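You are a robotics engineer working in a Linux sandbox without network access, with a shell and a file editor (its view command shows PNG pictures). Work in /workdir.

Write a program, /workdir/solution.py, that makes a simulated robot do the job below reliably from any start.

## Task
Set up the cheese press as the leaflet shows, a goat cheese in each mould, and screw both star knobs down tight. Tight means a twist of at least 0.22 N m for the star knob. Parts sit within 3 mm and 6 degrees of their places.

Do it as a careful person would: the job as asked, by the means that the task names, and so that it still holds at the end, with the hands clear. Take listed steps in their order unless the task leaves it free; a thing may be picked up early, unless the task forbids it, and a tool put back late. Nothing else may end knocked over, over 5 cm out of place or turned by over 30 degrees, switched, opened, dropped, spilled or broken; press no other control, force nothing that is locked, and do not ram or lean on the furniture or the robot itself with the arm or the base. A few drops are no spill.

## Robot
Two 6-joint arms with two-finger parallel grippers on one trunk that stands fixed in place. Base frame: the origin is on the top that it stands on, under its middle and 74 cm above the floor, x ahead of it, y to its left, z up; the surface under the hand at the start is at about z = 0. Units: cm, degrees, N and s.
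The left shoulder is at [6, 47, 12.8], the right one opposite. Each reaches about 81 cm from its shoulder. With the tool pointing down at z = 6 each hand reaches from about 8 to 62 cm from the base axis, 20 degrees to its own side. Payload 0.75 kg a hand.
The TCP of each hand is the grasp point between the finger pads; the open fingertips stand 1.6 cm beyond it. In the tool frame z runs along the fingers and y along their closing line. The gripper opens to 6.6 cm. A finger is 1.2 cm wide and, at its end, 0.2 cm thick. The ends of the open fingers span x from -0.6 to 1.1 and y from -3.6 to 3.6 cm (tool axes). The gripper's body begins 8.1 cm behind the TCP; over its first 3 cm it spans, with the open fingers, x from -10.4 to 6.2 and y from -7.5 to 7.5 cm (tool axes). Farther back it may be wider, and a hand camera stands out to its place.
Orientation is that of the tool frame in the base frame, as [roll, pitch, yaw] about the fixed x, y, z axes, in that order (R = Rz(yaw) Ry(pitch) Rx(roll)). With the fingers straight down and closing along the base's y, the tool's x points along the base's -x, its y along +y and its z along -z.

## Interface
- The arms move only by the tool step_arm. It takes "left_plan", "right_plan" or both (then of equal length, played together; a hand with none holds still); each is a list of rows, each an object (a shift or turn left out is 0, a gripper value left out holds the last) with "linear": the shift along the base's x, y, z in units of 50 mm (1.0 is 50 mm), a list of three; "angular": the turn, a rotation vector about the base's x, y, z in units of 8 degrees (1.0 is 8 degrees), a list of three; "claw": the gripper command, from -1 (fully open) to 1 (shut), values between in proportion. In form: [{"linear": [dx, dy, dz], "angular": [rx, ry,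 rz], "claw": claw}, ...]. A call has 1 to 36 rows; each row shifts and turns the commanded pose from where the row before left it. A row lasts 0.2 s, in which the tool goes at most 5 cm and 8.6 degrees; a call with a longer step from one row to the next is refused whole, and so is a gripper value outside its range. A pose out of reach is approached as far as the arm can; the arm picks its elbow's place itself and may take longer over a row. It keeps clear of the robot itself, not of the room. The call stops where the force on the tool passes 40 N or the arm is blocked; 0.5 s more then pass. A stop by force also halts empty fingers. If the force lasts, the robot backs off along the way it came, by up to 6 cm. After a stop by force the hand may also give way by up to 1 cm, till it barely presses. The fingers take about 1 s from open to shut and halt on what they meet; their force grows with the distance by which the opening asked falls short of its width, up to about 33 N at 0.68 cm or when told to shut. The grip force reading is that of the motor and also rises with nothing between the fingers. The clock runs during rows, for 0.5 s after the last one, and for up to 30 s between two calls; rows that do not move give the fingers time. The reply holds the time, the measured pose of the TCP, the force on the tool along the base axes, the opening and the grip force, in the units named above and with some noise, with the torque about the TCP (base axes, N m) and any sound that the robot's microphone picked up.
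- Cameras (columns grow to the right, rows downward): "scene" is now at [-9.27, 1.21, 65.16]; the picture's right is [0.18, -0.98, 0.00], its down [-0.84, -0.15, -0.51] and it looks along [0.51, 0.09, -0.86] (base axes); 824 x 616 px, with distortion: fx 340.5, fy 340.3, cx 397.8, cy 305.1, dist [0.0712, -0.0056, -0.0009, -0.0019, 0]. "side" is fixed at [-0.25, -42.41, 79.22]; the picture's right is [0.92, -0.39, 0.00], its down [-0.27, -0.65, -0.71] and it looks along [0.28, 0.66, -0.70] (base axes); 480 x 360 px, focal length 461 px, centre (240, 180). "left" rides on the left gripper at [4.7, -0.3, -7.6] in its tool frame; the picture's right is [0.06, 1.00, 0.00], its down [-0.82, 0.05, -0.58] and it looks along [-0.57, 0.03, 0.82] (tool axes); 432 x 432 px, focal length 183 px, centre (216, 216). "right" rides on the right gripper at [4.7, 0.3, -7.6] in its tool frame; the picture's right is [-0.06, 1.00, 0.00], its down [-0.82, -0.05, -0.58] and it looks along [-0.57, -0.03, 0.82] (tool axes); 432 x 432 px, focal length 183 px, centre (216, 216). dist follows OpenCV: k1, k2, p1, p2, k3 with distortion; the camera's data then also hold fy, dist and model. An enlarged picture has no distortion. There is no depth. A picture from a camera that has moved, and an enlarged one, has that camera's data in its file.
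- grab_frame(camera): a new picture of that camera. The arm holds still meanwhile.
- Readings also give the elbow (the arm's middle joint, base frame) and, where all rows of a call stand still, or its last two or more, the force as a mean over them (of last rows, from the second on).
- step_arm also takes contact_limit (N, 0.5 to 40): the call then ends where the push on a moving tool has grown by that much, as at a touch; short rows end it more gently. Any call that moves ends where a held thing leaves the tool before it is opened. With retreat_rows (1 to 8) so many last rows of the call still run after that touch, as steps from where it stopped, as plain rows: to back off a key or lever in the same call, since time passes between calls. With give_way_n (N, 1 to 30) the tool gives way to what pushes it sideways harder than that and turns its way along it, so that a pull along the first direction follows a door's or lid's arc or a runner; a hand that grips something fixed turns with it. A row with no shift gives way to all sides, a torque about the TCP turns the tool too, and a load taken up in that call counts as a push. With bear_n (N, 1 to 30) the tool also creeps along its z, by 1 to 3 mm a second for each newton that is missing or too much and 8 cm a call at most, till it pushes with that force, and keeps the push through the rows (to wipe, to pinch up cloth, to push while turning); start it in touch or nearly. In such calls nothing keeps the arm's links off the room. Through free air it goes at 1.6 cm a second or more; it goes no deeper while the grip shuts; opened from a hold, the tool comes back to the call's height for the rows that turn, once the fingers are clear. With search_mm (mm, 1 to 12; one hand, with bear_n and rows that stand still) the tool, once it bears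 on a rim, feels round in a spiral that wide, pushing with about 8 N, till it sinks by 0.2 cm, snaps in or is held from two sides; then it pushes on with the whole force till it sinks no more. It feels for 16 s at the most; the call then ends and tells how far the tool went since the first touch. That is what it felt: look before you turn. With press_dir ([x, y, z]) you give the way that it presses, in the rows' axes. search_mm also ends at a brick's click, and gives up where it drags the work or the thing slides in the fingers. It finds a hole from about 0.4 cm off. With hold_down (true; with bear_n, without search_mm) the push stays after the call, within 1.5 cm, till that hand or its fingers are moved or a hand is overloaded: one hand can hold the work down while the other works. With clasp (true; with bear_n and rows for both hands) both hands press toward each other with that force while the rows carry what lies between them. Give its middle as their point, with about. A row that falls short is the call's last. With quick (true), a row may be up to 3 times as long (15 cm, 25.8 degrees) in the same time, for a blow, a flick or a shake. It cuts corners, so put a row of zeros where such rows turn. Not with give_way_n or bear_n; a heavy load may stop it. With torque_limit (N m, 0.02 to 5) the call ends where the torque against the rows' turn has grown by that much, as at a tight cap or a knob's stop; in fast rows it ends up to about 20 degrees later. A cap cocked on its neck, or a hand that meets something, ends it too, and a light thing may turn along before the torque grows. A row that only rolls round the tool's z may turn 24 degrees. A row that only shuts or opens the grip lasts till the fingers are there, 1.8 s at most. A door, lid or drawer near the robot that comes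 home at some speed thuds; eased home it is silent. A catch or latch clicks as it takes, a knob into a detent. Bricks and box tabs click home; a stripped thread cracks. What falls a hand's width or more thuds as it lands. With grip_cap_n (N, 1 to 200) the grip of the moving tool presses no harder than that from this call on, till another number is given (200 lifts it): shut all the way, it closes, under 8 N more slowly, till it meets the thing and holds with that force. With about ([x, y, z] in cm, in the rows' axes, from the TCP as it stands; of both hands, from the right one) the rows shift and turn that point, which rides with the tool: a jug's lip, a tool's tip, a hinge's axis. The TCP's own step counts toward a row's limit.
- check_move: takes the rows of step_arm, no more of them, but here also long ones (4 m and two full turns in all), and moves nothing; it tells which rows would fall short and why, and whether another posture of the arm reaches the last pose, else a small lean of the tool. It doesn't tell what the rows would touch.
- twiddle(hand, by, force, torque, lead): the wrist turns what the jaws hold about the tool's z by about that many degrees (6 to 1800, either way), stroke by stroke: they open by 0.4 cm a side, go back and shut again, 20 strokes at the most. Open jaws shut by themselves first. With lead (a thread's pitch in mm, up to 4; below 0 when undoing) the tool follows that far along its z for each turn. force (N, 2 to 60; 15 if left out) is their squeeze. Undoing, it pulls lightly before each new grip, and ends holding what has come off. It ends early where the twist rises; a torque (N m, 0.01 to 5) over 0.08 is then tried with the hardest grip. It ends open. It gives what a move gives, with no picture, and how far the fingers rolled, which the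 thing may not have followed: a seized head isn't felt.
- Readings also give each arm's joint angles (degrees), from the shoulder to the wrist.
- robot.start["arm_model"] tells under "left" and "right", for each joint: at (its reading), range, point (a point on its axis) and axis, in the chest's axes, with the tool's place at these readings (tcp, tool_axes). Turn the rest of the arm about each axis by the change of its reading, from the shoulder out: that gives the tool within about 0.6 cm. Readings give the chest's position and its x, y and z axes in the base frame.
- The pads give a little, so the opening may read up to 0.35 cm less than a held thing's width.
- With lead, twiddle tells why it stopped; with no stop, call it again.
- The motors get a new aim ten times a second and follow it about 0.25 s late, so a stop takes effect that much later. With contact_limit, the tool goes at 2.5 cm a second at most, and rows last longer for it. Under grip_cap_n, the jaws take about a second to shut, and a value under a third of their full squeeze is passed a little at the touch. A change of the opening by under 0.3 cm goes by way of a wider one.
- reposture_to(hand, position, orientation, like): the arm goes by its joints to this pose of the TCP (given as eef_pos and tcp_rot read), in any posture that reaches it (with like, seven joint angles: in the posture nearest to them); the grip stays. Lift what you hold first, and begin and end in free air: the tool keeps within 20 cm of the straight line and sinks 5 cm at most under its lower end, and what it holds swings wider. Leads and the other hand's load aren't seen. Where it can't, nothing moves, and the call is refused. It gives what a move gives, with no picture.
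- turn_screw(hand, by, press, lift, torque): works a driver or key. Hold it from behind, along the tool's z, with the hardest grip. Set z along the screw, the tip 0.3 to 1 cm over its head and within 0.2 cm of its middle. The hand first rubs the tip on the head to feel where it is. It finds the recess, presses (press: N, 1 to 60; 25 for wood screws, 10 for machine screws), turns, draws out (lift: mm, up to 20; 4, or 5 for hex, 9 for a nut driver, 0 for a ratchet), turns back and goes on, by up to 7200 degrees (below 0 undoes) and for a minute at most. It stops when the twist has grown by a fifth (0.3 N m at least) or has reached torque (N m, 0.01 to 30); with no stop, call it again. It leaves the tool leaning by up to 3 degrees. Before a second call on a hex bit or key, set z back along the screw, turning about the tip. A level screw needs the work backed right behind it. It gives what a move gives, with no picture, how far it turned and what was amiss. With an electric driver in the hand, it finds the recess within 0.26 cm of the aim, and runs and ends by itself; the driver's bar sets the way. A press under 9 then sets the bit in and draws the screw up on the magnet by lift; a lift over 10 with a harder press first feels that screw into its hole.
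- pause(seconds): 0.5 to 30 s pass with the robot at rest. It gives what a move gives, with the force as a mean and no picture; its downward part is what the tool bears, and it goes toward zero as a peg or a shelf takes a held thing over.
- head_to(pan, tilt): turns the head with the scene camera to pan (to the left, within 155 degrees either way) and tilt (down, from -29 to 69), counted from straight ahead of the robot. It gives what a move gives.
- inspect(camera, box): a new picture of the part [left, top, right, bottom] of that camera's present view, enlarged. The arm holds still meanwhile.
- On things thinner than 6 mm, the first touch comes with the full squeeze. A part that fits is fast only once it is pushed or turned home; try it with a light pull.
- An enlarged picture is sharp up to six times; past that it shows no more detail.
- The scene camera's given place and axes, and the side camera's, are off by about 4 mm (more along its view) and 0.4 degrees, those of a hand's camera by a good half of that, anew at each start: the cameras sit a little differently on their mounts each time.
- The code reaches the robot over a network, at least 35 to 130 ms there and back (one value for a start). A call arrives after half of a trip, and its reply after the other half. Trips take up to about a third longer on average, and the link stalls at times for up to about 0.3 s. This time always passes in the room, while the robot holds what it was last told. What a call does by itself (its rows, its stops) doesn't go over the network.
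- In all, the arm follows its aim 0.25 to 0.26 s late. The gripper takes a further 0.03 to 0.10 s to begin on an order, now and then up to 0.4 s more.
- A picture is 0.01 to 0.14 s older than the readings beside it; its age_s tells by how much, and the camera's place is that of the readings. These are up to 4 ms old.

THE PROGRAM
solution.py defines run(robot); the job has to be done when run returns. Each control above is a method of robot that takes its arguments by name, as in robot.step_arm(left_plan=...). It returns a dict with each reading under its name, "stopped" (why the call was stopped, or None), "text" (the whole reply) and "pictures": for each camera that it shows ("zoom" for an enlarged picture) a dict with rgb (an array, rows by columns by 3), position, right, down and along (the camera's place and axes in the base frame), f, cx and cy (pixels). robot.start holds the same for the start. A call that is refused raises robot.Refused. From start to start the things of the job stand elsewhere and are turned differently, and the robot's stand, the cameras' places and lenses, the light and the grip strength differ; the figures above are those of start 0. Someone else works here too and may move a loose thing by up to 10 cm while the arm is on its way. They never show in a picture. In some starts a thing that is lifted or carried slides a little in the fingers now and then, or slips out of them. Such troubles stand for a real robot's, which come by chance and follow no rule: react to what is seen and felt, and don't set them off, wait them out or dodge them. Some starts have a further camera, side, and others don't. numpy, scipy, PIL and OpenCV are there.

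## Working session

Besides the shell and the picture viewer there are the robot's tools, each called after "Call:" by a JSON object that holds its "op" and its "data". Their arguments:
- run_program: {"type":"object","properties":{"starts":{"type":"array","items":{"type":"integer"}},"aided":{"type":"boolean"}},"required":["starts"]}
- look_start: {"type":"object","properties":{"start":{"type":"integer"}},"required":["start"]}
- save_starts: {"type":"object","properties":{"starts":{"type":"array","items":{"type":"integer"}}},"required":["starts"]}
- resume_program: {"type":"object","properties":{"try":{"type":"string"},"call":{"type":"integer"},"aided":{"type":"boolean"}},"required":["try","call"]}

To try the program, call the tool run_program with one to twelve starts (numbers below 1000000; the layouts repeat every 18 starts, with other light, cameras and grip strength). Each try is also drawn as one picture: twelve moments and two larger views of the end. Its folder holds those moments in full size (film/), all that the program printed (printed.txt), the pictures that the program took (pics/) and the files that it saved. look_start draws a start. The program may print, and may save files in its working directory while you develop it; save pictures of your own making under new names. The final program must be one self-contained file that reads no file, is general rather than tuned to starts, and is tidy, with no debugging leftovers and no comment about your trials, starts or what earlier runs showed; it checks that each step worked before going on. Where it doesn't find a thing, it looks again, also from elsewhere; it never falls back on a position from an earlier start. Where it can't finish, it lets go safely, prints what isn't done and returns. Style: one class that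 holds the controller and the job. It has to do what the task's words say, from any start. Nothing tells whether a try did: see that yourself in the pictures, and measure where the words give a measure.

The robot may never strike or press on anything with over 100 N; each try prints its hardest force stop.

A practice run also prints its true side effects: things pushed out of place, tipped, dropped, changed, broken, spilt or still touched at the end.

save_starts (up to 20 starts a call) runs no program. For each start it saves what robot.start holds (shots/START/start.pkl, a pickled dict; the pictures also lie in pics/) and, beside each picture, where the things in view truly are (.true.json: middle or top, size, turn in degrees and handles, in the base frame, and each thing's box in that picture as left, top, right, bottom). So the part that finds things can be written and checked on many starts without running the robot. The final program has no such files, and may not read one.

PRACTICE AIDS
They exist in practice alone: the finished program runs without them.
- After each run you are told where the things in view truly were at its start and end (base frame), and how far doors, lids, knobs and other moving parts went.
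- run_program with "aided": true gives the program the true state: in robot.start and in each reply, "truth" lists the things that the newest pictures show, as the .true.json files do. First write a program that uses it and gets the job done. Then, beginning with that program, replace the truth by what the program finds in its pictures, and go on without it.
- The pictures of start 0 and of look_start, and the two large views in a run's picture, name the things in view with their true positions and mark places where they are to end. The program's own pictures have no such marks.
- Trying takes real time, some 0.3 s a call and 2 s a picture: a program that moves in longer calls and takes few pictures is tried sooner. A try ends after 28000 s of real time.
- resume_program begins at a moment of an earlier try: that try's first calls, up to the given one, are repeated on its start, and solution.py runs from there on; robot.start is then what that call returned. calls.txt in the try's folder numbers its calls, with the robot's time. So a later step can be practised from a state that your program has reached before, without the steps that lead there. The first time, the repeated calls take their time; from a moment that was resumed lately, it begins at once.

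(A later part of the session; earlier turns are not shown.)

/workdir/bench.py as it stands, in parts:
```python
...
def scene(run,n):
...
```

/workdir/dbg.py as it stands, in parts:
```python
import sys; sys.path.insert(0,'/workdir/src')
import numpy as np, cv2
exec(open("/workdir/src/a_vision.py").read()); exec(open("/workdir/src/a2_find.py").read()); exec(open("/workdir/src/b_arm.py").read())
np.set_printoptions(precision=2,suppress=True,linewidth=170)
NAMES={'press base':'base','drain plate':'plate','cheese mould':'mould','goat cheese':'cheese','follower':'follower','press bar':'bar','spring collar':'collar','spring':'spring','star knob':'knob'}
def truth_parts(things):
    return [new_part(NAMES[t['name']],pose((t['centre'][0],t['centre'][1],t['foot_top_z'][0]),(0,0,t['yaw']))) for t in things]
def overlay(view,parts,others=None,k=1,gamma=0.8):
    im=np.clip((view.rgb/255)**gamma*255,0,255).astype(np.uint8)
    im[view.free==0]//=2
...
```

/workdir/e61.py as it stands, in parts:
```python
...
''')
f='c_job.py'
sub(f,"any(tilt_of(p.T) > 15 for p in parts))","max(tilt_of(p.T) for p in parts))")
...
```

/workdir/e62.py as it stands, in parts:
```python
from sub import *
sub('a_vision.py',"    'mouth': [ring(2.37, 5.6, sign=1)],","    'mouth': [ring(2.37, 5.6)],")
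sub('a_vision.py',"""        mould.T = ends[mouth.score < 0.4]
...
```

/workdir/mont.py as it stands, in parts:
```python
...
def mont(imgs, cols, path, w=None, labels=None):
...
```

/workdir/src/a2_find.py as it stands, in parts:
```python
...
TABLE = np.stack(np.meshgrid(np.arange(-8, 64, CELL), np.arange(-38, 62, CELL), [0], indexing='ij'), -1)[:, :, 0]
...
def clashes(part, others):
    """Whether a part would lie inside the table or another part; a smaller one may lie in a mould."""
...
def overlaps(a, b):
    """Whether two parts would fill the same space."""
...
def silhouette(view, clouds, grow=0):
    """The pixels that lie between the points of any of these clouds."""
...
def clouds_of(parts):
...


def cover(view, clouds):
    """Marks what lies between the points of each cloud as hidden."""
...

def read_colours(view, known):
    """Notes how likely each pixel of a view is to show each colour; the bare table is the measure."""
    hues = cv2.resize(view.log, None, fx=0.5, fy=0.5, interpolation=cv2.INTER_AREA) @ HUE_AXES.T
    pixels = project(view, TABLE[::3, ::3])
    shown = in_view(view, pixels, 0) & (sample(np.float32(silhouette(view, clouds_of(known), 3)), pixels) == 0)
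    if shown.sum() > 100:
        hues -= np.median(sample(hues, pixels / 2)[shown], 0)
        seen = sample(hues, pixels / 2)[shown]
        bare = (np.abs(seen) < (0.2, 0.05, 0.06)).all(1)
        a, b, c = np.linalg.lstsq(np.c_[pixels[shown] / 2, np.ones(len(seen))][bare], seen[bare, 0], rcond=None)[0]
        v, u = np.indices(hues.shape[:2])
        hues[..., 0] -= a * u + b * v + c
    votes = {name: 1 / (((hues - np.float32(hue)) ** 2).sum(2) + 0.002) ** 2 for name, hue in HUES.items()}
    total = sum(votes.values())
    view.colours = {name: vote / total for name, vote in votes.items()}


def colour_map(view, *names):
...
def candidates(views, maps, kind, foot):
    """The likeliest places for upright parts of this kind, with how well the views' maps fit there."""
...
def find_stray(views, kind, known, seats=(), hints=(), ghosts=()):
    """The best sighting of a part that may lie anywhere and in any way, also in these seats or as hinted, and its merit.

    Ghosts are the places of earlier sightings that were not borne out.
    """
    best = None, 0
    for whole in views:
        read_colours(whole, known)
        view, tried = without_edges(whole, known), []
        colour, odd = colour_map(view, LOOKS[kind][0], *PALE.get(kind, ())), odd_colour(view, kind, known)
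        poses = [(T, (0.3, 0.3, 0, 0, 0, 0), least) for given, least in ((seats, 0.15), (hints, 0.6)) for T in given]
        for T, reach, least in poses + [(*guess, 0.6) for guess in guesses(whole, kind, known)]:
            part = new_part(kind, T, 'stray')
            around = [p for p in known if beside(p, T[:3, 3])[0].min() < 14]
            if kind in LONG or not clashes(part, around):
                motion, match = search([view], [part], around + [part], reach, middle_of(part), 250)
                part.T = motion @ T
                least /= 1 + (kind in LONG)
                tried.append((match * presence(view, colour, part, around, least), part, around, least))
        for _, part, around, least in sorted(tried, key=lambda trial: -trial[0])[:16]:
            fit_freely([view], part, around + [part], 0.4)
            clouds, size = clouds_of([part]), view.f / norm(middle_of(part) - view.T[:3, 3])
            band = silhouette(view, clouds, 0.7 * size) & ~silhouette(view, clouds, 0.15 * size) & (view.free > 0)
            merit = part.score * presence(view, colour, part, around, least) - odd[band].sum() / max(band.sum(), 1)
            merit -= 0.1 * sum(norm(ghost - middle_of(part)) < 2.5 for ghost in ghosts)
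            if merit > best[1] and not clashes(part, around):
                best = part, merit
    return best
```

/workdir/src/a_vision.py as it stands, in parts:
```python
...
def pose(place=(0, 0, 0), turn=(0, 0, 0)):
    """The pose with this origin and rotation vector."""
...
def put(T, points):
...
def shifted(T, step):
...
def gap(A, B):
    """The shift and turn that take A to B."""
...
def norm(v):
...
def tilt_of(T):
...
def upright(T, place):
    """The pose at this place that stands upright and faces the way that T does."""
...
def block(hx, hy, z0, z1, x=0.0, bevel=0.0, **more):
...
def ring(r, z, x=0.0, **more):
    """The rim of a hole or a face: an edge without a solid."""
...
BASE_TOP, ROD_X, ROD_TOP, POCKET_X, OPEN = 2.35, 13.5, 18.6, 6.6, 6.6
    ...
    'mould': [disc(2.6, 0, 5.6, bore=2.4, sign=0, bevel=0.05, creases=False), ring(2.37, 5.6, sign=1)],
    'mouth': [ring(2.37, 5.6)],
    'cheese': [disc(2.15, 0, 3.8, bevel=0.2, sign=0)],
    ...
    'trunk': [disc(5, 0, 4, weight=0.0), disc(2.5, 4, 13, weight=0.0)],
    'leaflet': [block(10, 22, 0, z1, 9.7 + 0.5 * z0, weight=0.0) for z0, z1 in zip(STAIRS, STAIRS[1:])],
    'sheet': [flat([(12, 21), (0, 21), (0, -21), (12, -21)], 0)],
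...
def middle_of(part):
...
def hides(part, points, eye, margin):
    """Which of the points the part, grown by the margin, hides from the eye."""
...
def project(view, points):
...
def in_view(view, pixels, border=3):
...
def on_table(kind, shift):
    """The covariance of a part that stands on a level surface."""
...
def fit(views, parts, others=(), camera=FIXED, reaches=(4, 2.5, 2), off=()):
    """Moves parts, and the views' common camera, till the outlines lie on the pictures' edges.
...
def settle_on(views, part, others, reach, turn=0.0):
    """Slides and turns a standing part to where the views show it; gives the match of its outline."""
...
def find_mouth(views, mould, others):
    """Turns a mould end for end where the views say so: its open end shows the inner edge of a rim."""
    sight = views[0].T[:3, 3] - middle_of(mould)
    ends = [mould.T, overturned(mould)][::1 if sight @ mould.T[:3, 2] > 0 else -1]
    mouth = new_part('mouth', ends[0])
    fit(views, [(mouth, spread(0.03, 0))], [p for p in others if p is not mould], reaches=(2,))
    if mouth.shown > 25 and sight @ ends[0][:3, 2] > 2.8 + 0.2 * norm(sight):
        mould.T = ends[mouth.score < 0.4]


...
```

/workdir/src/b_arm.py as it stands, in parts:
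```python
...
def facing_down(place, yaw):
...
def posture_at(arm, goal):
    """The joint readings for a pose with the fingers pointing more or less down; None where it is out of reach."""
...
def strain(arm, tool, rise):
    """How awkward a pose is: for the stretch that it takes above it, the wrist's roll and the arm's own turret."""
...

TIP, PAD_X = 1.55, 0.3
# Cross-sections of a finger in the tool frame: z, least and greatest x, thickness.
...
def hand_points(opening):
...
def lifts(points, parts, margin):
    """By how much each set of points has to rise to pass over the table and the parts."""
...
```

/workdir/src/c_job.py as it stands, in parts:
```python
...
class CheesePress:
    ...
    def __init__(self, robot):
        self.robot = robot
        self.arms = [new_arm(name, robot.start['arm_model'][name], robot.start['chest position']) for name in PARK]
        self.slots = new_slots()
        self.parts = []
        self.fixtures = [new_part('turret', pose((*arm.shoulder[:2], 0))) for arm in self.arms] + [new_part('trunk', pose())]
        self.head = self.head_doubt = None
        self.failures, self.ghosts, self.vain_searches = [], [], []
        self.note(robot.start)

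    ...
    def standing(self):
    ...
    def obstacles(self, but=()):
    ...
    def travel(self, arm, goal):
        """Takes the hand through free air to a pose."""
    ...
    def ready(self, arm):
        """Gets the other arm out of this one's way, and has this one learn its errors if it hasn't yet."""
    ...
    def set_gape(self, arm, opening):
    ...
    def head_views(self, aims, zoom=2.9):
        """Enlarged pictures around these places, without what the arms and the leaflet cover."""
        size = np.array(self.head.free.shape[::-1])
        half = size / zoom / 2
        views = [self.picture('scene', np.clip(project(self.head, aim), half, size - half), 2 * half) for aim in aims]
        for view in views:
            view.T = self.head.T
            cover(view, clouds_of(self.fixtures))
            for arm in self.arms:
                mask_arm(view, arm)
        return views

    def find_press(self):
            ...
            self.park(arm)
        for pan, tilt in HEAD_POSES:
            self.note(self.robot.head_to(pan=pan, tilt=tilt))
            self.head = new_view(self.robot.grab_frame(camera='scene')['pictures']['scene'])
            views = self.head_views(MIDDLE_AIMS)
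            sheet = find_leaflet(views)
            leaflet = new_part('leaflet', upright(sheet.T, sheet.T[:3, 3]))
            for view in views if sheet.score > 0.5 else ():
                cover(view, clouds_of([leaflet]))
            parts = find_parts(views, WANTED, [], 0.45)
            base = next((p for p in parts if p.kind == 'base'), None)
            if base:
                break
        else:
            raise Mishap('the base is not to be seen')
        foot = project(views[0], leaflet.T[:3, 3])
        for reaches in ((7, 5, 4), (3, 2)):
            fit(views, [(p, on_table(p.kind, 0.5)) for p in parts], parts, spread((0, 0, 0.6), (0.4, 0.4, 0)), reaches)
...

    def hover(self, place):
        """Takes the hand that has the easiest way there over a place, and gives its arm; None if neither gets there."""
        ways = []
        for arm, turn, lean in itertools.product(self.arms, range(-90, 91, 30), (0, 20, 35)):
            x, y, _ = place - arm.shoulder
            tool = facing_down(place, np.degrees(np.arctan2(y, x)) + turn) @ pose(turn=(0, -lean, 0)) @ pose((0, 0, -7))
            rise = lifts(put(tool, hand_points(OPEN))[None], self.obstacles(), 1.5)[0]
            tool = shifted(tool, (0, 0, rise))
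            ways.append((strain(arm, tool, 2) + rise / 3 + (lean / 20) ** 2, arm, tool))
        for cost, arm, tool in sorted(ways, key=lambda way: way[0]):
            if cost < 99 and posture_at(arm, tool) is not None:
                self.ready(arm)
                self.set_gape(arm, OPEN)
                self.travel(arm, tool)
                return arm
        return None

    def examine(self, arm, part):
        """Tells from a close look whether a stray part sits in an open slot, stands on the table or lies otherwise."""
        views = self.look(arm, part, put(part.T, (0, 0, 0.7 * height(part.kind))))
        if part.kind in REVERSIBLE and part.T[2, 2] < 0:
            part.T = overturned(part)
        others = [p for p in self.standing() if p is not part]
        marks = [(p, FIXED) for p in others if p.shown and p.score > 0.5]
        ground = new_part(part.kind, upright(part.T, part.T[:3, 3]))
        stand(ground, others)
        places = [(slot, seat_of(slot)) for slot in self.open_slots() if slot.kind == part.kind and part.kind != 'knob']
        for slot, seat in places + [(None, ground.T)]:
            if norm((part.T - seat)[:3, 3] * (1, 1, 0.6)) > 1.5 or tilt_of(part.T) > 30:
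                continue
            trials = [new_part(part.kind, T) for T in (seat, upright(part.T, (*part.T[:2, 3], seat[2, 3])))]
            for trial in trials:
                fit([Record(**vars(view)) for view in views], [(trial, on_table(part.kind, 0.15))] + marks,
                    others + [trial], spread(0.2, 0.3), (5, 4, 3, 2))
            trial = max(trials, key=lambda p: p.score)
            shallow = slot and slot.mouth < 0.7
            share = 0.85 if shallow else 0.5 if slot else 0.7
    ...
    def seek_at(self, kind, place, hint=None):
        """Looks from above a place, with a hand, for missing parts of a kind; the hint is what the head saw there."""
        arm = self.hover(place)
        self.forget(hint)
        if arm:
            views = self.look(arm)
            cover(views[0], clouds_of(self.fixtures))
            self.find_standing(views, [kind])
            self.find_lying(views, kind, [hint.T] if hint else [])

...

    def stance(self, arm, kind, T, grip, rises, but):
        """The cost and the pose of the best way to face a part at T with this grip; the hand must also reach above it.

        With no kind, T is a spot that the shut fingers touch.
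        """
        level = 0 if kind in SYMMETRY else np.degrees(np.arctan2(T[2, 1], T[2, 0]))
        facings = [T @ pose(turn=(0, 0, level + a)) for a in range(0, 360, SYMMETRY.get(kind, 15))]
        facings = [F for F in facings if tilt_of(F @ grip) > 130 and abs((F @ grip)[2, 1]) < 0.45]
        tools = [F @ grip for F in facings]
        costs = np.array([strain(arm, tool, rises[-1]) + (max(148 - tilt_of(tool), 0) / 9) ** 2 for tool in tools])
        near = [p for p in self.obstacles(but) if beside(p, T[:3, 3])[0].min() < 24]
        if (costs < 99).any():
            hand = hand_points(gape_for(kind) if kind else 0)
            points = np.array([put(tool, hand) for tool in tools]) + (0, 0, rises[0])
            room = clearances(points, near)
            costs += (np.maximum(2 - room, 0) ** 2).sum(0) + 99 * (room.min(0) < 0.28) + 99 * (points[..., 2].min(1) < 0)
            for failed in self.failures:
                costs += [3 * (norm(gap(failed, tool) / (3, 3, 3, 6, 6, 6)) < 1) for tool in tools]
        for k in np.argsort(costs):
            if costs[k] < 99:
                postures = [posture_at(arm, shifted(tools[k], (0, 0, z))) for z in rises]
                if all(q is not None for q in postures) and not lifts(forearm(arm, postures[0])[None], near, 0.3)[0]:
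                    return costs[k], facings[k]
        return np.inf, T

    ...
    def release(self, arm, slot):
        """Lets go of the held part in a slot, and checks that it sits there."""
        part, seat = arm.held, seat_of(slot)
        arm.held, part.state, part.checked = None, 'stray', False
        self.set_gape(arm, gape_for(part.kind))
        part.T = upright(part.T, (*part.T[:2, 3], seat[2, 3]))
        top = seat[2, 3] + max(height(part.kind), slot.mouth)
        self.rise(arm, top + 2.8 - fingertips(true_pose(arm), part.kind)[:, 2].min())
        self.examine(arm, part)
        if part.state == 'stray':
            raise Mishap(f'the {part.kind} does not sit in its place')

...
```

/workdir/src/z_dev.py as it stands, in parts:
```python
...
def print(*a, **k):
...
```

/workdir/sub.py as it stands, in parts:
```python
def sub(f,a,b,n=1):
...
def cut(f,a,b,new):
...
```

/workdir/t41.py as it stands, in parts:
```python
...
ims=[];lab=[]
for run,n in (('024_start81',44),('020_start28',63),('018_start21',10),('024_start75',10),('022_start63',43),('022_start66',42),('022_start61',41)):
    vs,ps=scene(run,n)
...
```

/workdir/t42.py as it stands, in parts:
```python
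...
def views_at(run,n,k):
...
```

View /workdir/pics/a.png

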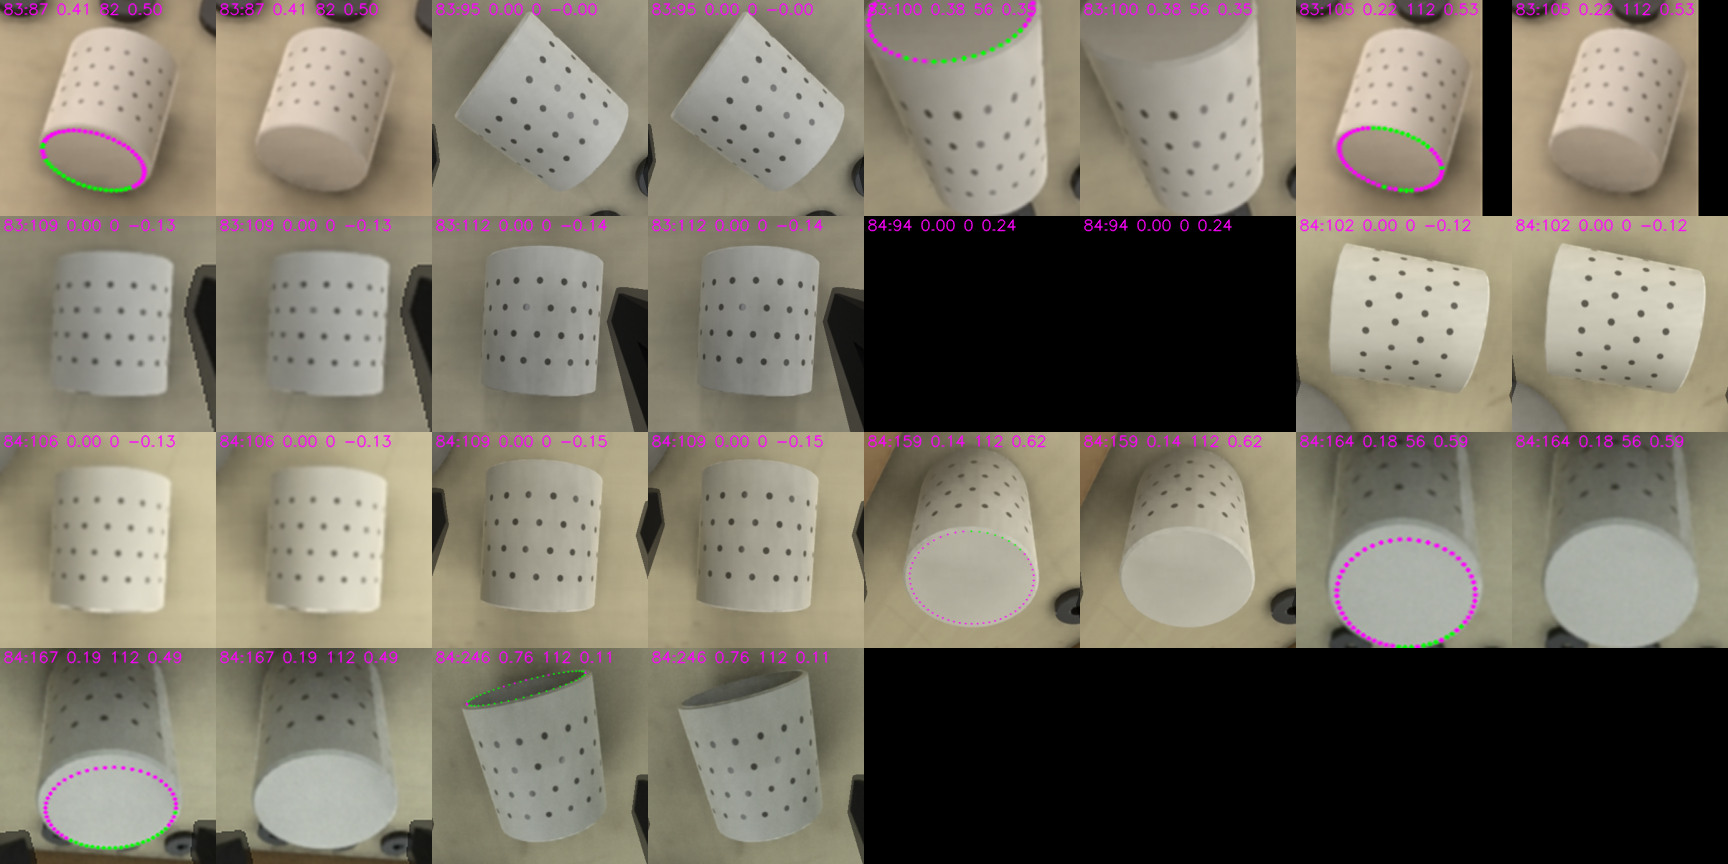

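```bash
cd /workdir && cat > crop.py <<'E'
"""crop.py RUN start:call:kind:x,y,z[:r] ... -> crops around a place from every view drawn at that call"""
from t42 import *
ims=[];lab=[]
for a in sys.argv[2:]:
    s,n,kind,xyz,*r=a.split(':'); run=f'{sys.argv[1]}_start{s}'; P=np.array(eval(xyz),float); n=int(n)
    k=len(glob.glob(f'runs/{run}/ov/{n:04d}_*.pkl'))-1
    if k<0: print('none',a); continue
    vs,ps=views_at(run,n,k)
    ms=[p for p in ps if p.kind==kind and norm(middle_of(p)-P)<3]
    vs=[v for v in vs if in_view(v,project(v,P)[None],0)[0]] or vs
    v=max(vs,key=lambda v:v.f); u,w=project(v,P).astype(int)+400; R=int(float(r[0] if r else 4)*v.f/norm(v.T[:3,3]-P))
    for im in ([overlay(v,ms,ps)] if ms else [])+[overlay(v,[],[])]:
        im=np.pad(im,((400,400),(400,400),(0,0))); ims.append(im[max(w-R,0):w+R,max(u-R,0):u+R]); lab.append('%s:%d'%(s,n))
mont(ims,6,'pics/a.png',labels=lab,w=288)
E
OMP_NUM_THREADS=1 python3 crop.py 025 92:48:spring:22.4,-6.2,3.8 92:52:spring:22.4,-6.2,3.8 92:56:spring:22.4,-6.2,3.8 92:63:spring:22.4,-6.2,3.8 92:159:spring:22.4,-6.2,3.8 92:186:spring:22.4,-6.2,3.8 93:161:collar:13.7,-7.6,3.2 93:165:collar:13.7,-7.6,3.2 93:169:collar:13.7,-7.6,3.2 93:194:collar:13.7,-7.6,3.2 93:232:collar:-7.8,60.7,0.4:6 84:211:mould:15.6,-1.4,2.5:6 88:15:knob:51.6,23.8,1.4 88:95:knob:51.6,23.8,1.4 93:15:knob:46.3,24.4,1.4; ls runs/025_start92/ov | head -30 | tr '\n' ' '
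```

```text
none 92:52:spring:22.4,-6.2,3.8
none 92:186:spring:22.4,-6.2,3.8
0008_0.jpg 0008_0.pkl 0010_0.jpg 0010_0.pkl 0010_1.jpg 0010_1.pkl 0013_0.jpg 0013_0.pkl 0017_0.jpg 0017_0.pkl 0020_0.jpg 0020_0.pkl 0023_0.jpg 0023_0.pkl 0034_0.jpg 0034_0.pkl 0043_0.jpg 0043_0.pkl 0048_0.jpg 0048_0.pkl 0053_0.jpg 0053_0.pkl 0056_0.jpg 0056_0.pkl 0059_0.jpg 0059_0.pkl 0063_0.jpg 0063_0.pkl 0066_0.jpg 0066_0.pkl 
```

View /workdir/pics/a.png

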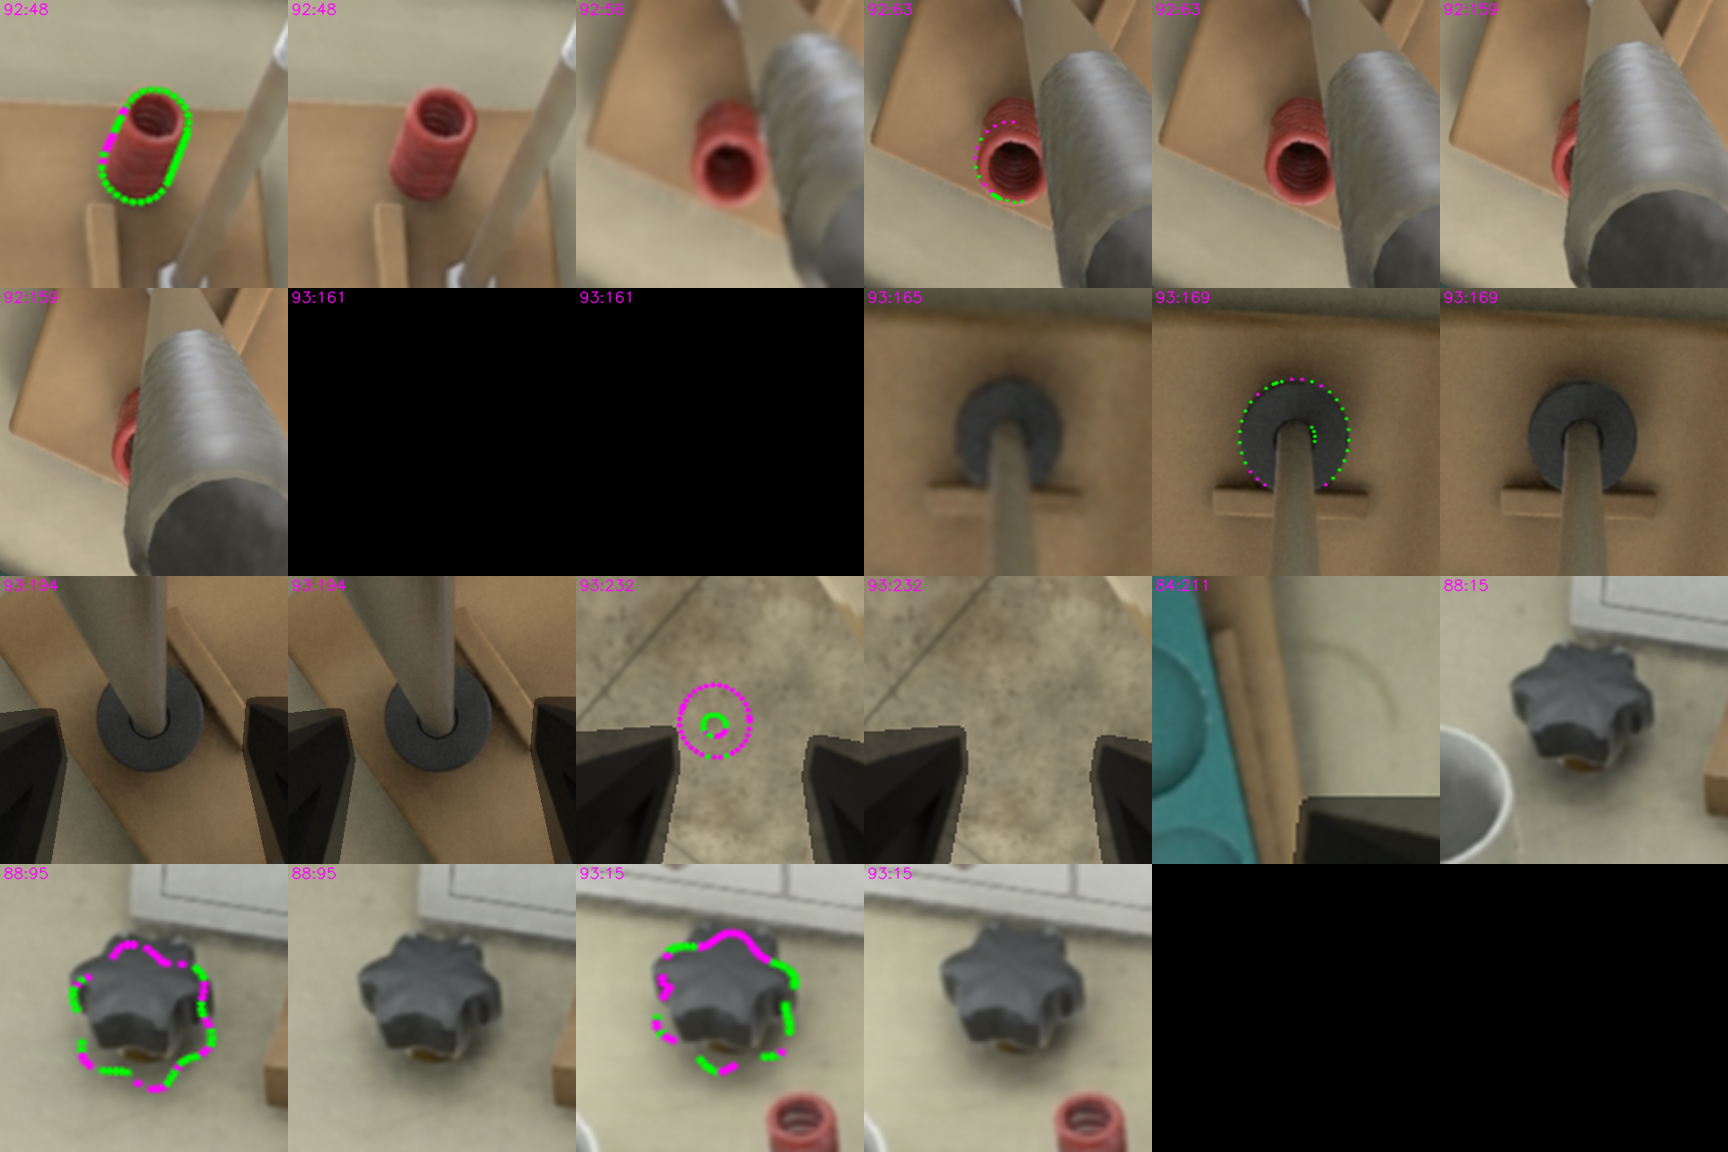

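```bash
cd /workdir && cat > t43.py <<'E'
from bench import *
import dbg
ims=[];lab=[]
for run,n in (('025_start88',15),('025_start93',15),('024_start75',10),('018_start21',10)):
    vs,ps=scene(run,n)
    known=ps
    for v in vs: read_colours(v,known)
    maps=[colour_map(v,'grey') for v in vs]
    for part,col in candidates(vs,maps,'knob',0):
        if any(overlaps(part,o) for o in known): continue
        T=part.T; out=[]
        for reach in (.9,1.4):
            part.T=T; m=settle_on(vs,part,known+[part],reach,4); fit(vs,[(part,on_table('knob',.3))],known+[part],reaches=(4,2.5))
            out.append((part.T[:2,3],round(m,2),round(part.score,2),round(part.shown)))
        print(run,T[:2,3],round(float(col),2),out)
        v=vs[0]; u,w=project(v,middle_of(part)).astype(int)+100
        im=overlay(v,[part],[part]); im[v.free==0]//=2
        for im in (im,np.uint8(maps[0]*255)[...,None].repeat(3,2)):
            im=np.pad(im,((100,100),(100,100),(0,0))); ims.append(im[w-50:w+50,u-50:u+50]); lab.append('%s %.2f'%(run[-2:],part.score))
        break
mont(ims,4,'pics/a.png',labels=lab,w=350)
E
OMP_NUM_THREADS=1 python3 t43.py
```

```text
025_start88 [51.75 24.  ] 0.77 [(array([51.38, 23.89]), 0.8, 0.22, 49), (array([50.49, 23.83]), 0.81, 0.46, 55)]
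025_start93 [46.5  24.25] 0.81 [(array([46.43, 24.38]), 0.75, 0.31, 48), (array([46.4 , 24.36]), 0.74, 0.39, 46)]
024_start75 [46.5  23.75] 0.81 [(array([46.46, 23.87]), 0.7, 0.39, 93), (array([46.46, 23.87]), 0.71, 0.4, 93)]
018_start21 [46.25 23.25] 0.81 [(array([46.41, 23.65]), 0.71, 0.34, 89), (array([46.4 , 23.68]), 0.69, 0.35, 84)]
```

View /workdir/pics/a.png

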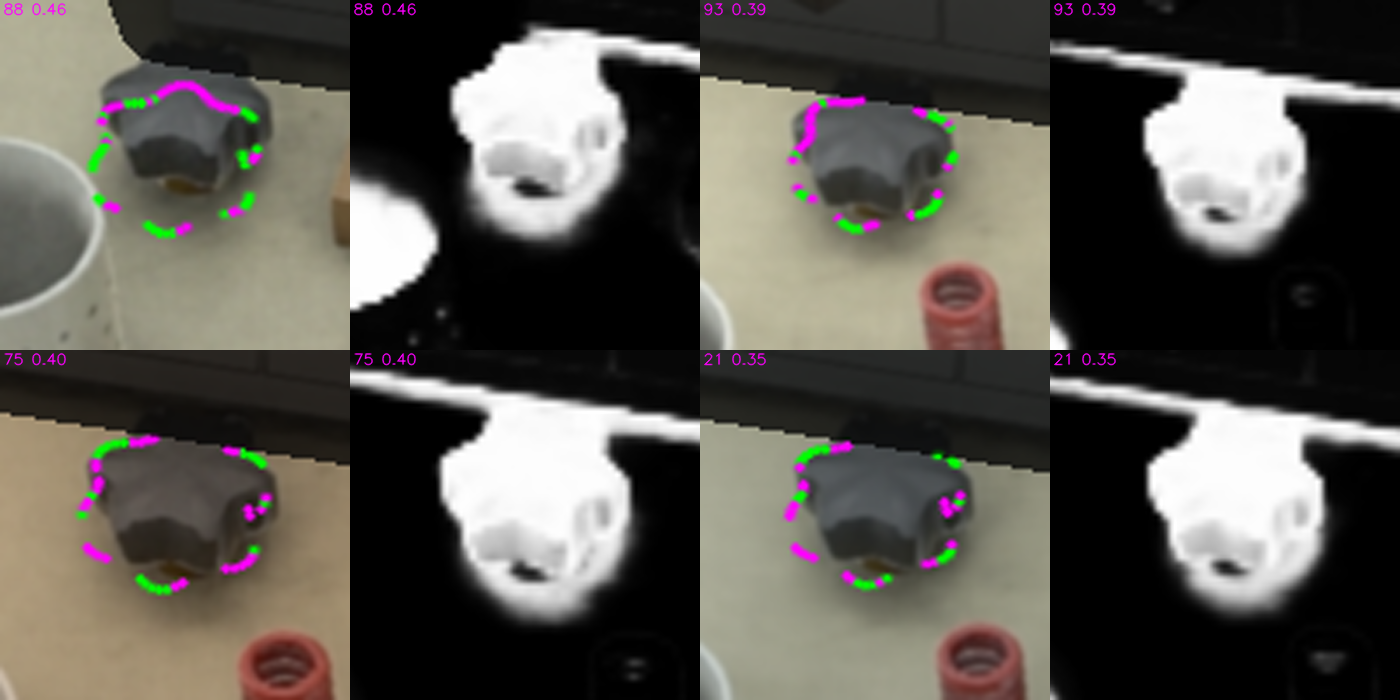

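```bash
cd /workdir && sed -n '/^def hand_points/,$p' src/b_arm.py; sed -n 1,12p runs/025_start88/log.txt | cut -c1-200; head -12 runs/025_start88/calls.txt | cut -c1-150
```

```text
def hand_points(opening):
    z = np.linspace(FINGER[0, 0], TIP, 12)
    return np.vstack([BODY, finger_points(opening, -1, z), finger_points(opening, 1, z)])


def mask_hand(view, opening):
    """Marks what the fingers and their rail cover in a view whose world is the tool's frame."""
    rail = np.array([(-6, y, z) for z in (-5.6, -7.3) for y in (-15, 15)])
    cover(view, [rail] + [finger_points(opening, side, FINGER[1:, 0]) for side in (-1, 1)])


def mask_arm(view, arm):
    """Marks what an arm covers."""
    joints, cube = chain(arm, arm.q)[2][[1, 2, 4]], np.array(list(itertools.product((-3, 3), repeat=3)))
    links = [np.vstack([a + cube, b + cube]) for a, b in zip(joints, joints[1:])]
    cover(view, links + [put(true_pose(arm), hand_points(arm.opening))])


def clearances(points, parts):
    """For each solid of the parts and each set of points, how far they are apart. Height above counts threefold."""
    rows = [np.full(len(points), np.inf)]
    for part in parts:
        gaps, tops = beside(part, points)
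        room = np.hypot(np.maximum(gaps, 0), 3 * np.maximum(points[..., 2] - tops[:, None, None], 0)).min(2)
        rows.append(room.min(0) if part.kind == 'leaflet' else room)
    return np.vstack(rows)


def lifts(points, parts, margin):
    """By how much each set of points has to rise to pass over the table and the parts."""
    need = 1.0 - points[..., 2]
    for part in parts:
        gaps, tops = beside(part, points)
        need = np.maximum(need, np.where(gaps < margin, tops[:, None, None] + 1.4 - points[..., 2], 0).max(0))
    return np.maximum(need.max(1), 0)


def arch(heights):
    """The lowest curve without dips that lies over these heights."""
    n = len(heights)
    curve = np.array(heights, float)
    for i in range(n):
        for j in range(i + 2, n):
            curve[i:j + 1] = np.maximum(curve[i:j + 1], np.linspace(heights[i], heights[j], j - i + 1))
    return curve


# For each kind: its width between the pads, and the heights above its foot of the fingertips and of the pinch.
GRIPS = {'plate': (6.2, 0.5, 0.8), 'mould': (5.2, 3.2, 4.1), 'cheese': (4.3, 2.3, 3.0), 'follower': (1.7, 1.9, 2.8),
         'bar': (3.4, 0.25, 0.9), 'collar': (2.8, 0.12, 0.45), 'spring': (1.8, 1.6, 2.4), 'knob': (3.8, 1.0, 1.8)}
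SQUEEZE = dict(plate=25, mould=14, cheese=5, follower=20, bar=33, collar=20, spring=14, knob=33)
# The height of a long part's upper face at its middle.
FACES = dict(plate=0.42, bar=1.6)
# The tilt from which a part safely falls upright.
RIGHTS_FROM = dict(plate=0, mould=22, cheese=25, follower=35, bar=0, collar=40, spring=12, knob=8)


def fingertips(tool, kind):
    """The corners of the fingertips of a hand that is shut on a part."""
    return put(tool, [(x, y * GRIPS[kind][0] / 2, TIP) for x in FINGER[-1, 1:3] for y in (-1, 1)])


def gape_for(kind):
    return min(GRIPS[kind][0] + (0.9 if kind == 'bar' else 1.4), OPEN)


def grip_of(kind, lean, side=0):
    """The tool's pose in the frame of a part that it holds, leaning about the closing line and sideways."""
    _, tips, pinch = GRIPS[kind]
    pad = 0 if kind == 'knob' else PAD_X + 0.4 * (lean > 0)
    T = pose((0, 0, pinch), (side, 0, 0)) @ pose(turn=(0, 180 + lean, 0)) @ pose((-pad, 0, pinch - tips - TIP))
    return shifted(T, (0, 0, tips - fingertips(T, kind)[:, 2].min()))


def waist_grip(kind, lean):
    """A slanting grip across the middle of a round part, with which the hand can tilt it."""
    waist = GRIPS[kind][2] if kind in ('follower', 'knob') else height(kind) / 2
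    depth = min(GRIPS[kind][0] / 4, 0.9 if abs(lean) < 90 else height(kind) - waist)
    T = pose((0, 0, waist), (0, 180 + lean, 0)) @ pose((-PAD_X, 0, depth - TIP))
    return shifted(T, (0, 0, min(height(kind) - 0.1 - fingertips(T, kind)[:, 2].max(), 0) * (abs(lean) > 90)))


def grips_for(kind, on_table, tilt):
    """The grips that suit a part which is tilted that far, each with a cost."""
    leans = {'knob': (0, -10, -20) if on_table else (0,), 'bar': (0, -8, -16, -24, -32)}.get(kind, (0, -10, -20, -30, 15, 22))
    sides = (0, -5, 5, -9, 9) if kind == 'bar' else (0,)
    grips = [((lean / 15) ** 2 + (side / 10) ** 2, grip_of(kind, lean, side)) for lean in leans for side in sides]
    if tilt > 15 and on_table and kind not in LONG:
        leans = (132, 138, 144) if tilt > 140 and kind not in REVERSIBLE else (42, 50, 58, 66, 78)
        grips += [(2, waist_grip(kind, way * lean)) for way in (-1, 1) for lean in leans]
    return grips


def tipped(kind, grip):
    """The pose in which a part is set on the table: on its edge, where the hand would else lean too far.

    A part that was taken upside down is first laid on its side.
    """
    lean = np.degrees(np.arctan2(-grip[0, 2], -grip[2, 2]))
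    most = RIGHTS_FROM[kind] if abs(lean) < 110 else 98
    part = new_part(kind, pose(turn=(0, -np.clip(lean - np.clip(lean, -32, 32), -most, most), 0)))
    return shifted(part.T, (0, 0, -lowest(part)))


def askew(grip):
    """Whether a held part lies off the axis that the wrist rolls about."""
    return norm(grip[:2, 3]) > 0.3 or tilt_of(grip) < 174
   6   10 leaflet [56.39  4.62] 0.98
   8   10    press [ 0.04 -0.03  0.    0.    0.    0.05] [-0.02 -0.01 -0.15  0.01 -0.1  -0.  ] 0.96 0.9
  10   10    press [-0.    0.    0.    0.    0.   -0.01] [ 0.01 -0.02 -0.01  0.04  0.01 -0.01] 0.99 0.85
  10   10    gone knob [51.64 23.83  0.  ] 0.39
  15   10    stray knob 0.45 [51.86 23.61  1.92] [-1.   -0.04  0.03]
  15   10 survey {'knob': 1} bas(21.7,4.1):0.85 pla(38.6,2.8):0.99 bar(51.9,4.8):0.99 boa(33.5,36.3):0.77 mou(21.0,27.1):0.90 mou(44.2,26.0):0.84 mou(33.8,26.5):0.80 che(41.5,36.3):0.99 che(33.5,36.3)
  16   27 ======== checkpoint plate
  16   27 plan plate loose left cost 0.7 [38.6  2.8] yaw -86 [ 0.17  0.   -0.98] 
  19   32 mount left [ 0.17  0.2  -0.39  0.    0.    0.  ] 0.96
  20   32    look left [ 0.2   0.41 -0.07  1.62 -1.35 -4.99] [0.84] kno:1.00 fol:0.83 che:0.98 che:0.99 che:0.96 mou:0.62 mou:0.68 mou:0.94 boa:1.00 bar:1.00 pla:0.82 bas:0.95
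  22   39     steer 0 miss 0.13
  23   39    look left [-0.03  0.05  0.04 -0.2   0.01  0.03] [0.84] [-0.04  0.03  0.    0.    0.   -0.01] *pla:0.99 col:0.97 col:0.75 col:0.57 col:0.85 bar:1.00 bas:0.00
1 2.8 s step_arm
2 8.5 s step_arm
3 9.6 s head_to
4 9.6 s grab_frame
5 9.8 s inspect
6 9.9 s inspect
7 15.5 s inspect
8 15.6 s inspect
9 15.9 s inspect
10 16.0 s inspect
11 17.4 s inspect
12 17.5 s inspect
```

```bash
cd /workdir && cat runs/02[1-5]_start*/log.txt | grep "examine" | awk '{k=$4" "$5; dz=$9<0?-$9:$9; n[k]++; if(dz>m[k])m[k]=dz; if($11>t[k])t[k]=$11; if(dz>0.9)print} END{for(k in n)print k,n[k],m[k],t[k]}' | sort | head -50
```

```text
  54   80   examine knob False free 0.83 dz 2.41 tilt 0.4 seated 0.00 [0. 0.]
  56  110   examine plate False free 0.94 dz 1.27 tilt 6.7 seated 0.42 [-0.01 -0.17]
  62  120   examine bar False free 0.46 dz 1.30 tilt 17.5 seated 0.12 [ 0.09 -0.02]
  63   98   examine spring False free 0.48 dz 2.45 tilt 21.3 seated 0.56 [-0.1   0.09]
 168  237   examine knob False free 0.91 dz 2.36 tilt 10.6 seated 0.55 [0.57 0.02]
 184  267   examine knob False free 0.90 dz 2.34 tilt 8.2 seated 0.20 [-0.04  0.09]
bar False 8 1.30 19.4
bar True 21 0.49 3.7
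cheese False 1 0.01 0.6
cheese True 86 0.44 19.1
collar False 4 0.77 2.2
collar True 85 0.56 21.8
follower True 69 0.42 3.2
knob False 30 2.41 10.6
mould False 5 0.15 0.3
mould True 97 0.66 9.4
plate False 1 1.27 6.7
plate True 35 0.56 4.9
spring False 23 2.45 21.3
spring True 42 0.78 3.5
```

```bash
cd /workdir && cat > e63.py <<'E'
from sub import *
f='a_vision.py'
sub(f,"block(10, 22, 0, z1, 9.7","block(10, 22, z0, z1, 9.7")
sub(f,"    'mouth': [ring(2.37, 5.6)],","    'mouth': [ring(2.37, 5.6, sign=1)],")
sub(f,"mould.T = ends[mouth.score < 0.4]","mould.T = ends[mouth.score < 0.45]")
f='a2_find.py'
sub(f,"""def read_colours(""",'''def mask_fixtures(view, fixtures):
    """Hides the robot's stands and the leaflet, but for its blank foot, against which parts may be seen."""
    cover(view, [cloud for cloud in clouds_of(fixtures) if cloud[:, 2].max() > 2.1])


def read_colours(''')
sub(f,"""    Ghosts are the places of earlier sightings that were not borne out.
    \"\"\"
    best = None, 0
""","""    Ghosts are the places of earlier sightings that were not borne out. A level pose goes before a tilted one as good.
    \"\"\"
    sightings = [(None, 0)]
""")
sub(f,"""            if merit > best[1] and not clashes(part, around):
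                best = part, merit
    return best""","""            if not clashes(part, around):
                sightings.append((part, merit))
    return max(sightings, key=lambda pair: pair[1] * (1.15 if pair[0] and abs(pair[0].T[2, 2]) > 0.97 else 1))""")
f='b_arm.py'
sub(f,"TIP, PAD_X = 1.55, 0.3","TIP, PAD_X, LENS = 1.55, 0.3, (4.7, 0, -7.6)")
f='c_job.py'
sub(f,"            cover(view, clouds_of(self.fixtures))\n","            mask_fixtures(view, self.fixtures)\n")
sub(f,"                cover(view, clouds_of([leaflet]))\n","                mask_fixtures(view, [leaflet])\n")
sub(f,"""            cover(views[0], clouds_of(self.fixtures))
""","""            mask_fixtures(views[0], self.fixtures)
            views[0].free *= silhouette(views[0], [TABLE[np.linalg.norm((TABLE - place)[..., :2], axis=2) < 22]])
""")
cut(f,"    def hover(self","    def examine",'''    def hover(self, place):
        """Takes a hand over a place, where it has an easy way and a free and new view; gives its arm, or None."""
        ways = []
        for arm, turn, lean in itertools.product(self.arms, range(-90, 91, 30), (0, 20, 35)):
            x, y, _ = place - arm.shoulder
            tool = facing_down(place, np.degrees(np.arctan2(y, x)) + turn) @ pose(turn=(0, -lean, 0)) @ pose((0, 0, -7))
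            rise = lifts(put(tool, hand_points(OPEN))[None], self.obstacles(), 1.5)[0]
            tool = shifted(tool, (0, 0, rise))
            sight = np.linspace(put(tool, LENS), place, 5)[3:4]
            hidden = sum(hides(p, sight, put(tool, LENS), margin)[0] for p in self.standing() for margin in (0.4, 1))
            ways.append((strain(arm, tool, 2) + rise / 3 + (lean / 20) ** 2 + 2 * hidden + self.tried(tool), arm, tool))
        for cost, arm, tool in sorted(ways, key=lambda way: way[0]):
            if cost < 99 and posture_at(arm, tool) is not None:
                self.failures.append(tool)
                self.ready(arm)
                self.set_gape(arm, OPEN)
                self.travel(arm, tool)
                return arm
        return None

''')
sub(f,"""            for failed in self.failures:
                costs += [3 * (norm(gap(failed, tool) / (3, 3, 3, 6, 6, 6)) < 1) for tool in tools]
""","""            costs += [self.tried(tool) for tool in tools]
""")
sub(f,"""    def stance(self, arm""",'''    def tried(self, tool):
        """The cost of taking up a pose again that has been tried before."""
        return 3 * sum(norm(gap(earlier, tool) / (3, 3, 3, 6, 6, 6)) < 1 for earlier in self.tries)

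    def stance(self, arm''')
sub(f,"self.failures","self.tries",None)
sub(f,"norm((part.T - seat)[:3, 3] * (1, 1, 0.6)) > 1.5","norm((part.T - seat)[:3, 3]) > 1.6")
sub(f,"""        part.T = upright(part.T, (*part.T[:2, 3], seat[2, 3]))
        top =""","""        if tilt_of(part.T) < 60:
            part.T = upright(part.T, (*part.T[:2, 3], seat[2, 3]))
        top =""")
E
python3 e63.py; grep -n "tries" src/c_job.py; cat dbg.py | head -30
```

```text
75:        self.tries, self.ghosts, self.vain_searches = [], [], []
530:                self.tries.append(tool)
609:        return 3 * sum(norm(gap(earlier, tool) / (3, 3, 3, 6, 6, 6)) < 1 for earlier in self.tries)
723:        self.tries.append(part.T @ grip)
731:                self.tries.pop()
743:        self.tries.pop()
831:            self.tries.append(facing @ arm.grip)
import sys; sys.path.insert(0,'/workdir/src')
import numpy as np, cv2
exec(open("/workdir/src/a_vision.py").read()); exec(open("/workdir/src/a2_find.py").read()); exec(open("/workdir/src/b_arm.py").read())
np.set_printoptions(precision=2,suppress=True,linewidth=170)
NAMES={'press base':'base','drain plate':'plate','cheese mould':'mould','goat cheese':'cheese','follower':'follower','press bar':'bar','spring collar':'collar','spring':'spring','star knob':'knob'}
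def truth_parts(things):
    return [new_part(NAMES[t['name']],pose((t['centre'][0],t['centre'][1],t['foot_top_z'][0]),(0,0,t['yaw']))) for t in things]
def overlay(view,parts,others=None,k=1,gamma=0.8):
    im=np.clip((view.rgb/255)**gamma*255,0,255).astype(np.uint8)
    im[view.free==0]//=2
    if k!=1: im=cv2.resize(im,None,fx=k,fy=k,interpolation=cv2.INTER_CUBIC)
    for p in parts:
        l=outline(view,p,parts if others is None else others)
        if not len(l.P): continue
        off,cl=nearest_edges(view,p.kind,l,2)
        for (u,v),o,c in zip((l.uv+.5)*k-.5,off,cl):
            cv2.circle(im,(int(u*16),int(v*16)),12,(0,255,0) if c>0 and abs(o)<.9 else (255,0,255),-1,cv2.LINE_AA,4)
    return im
```

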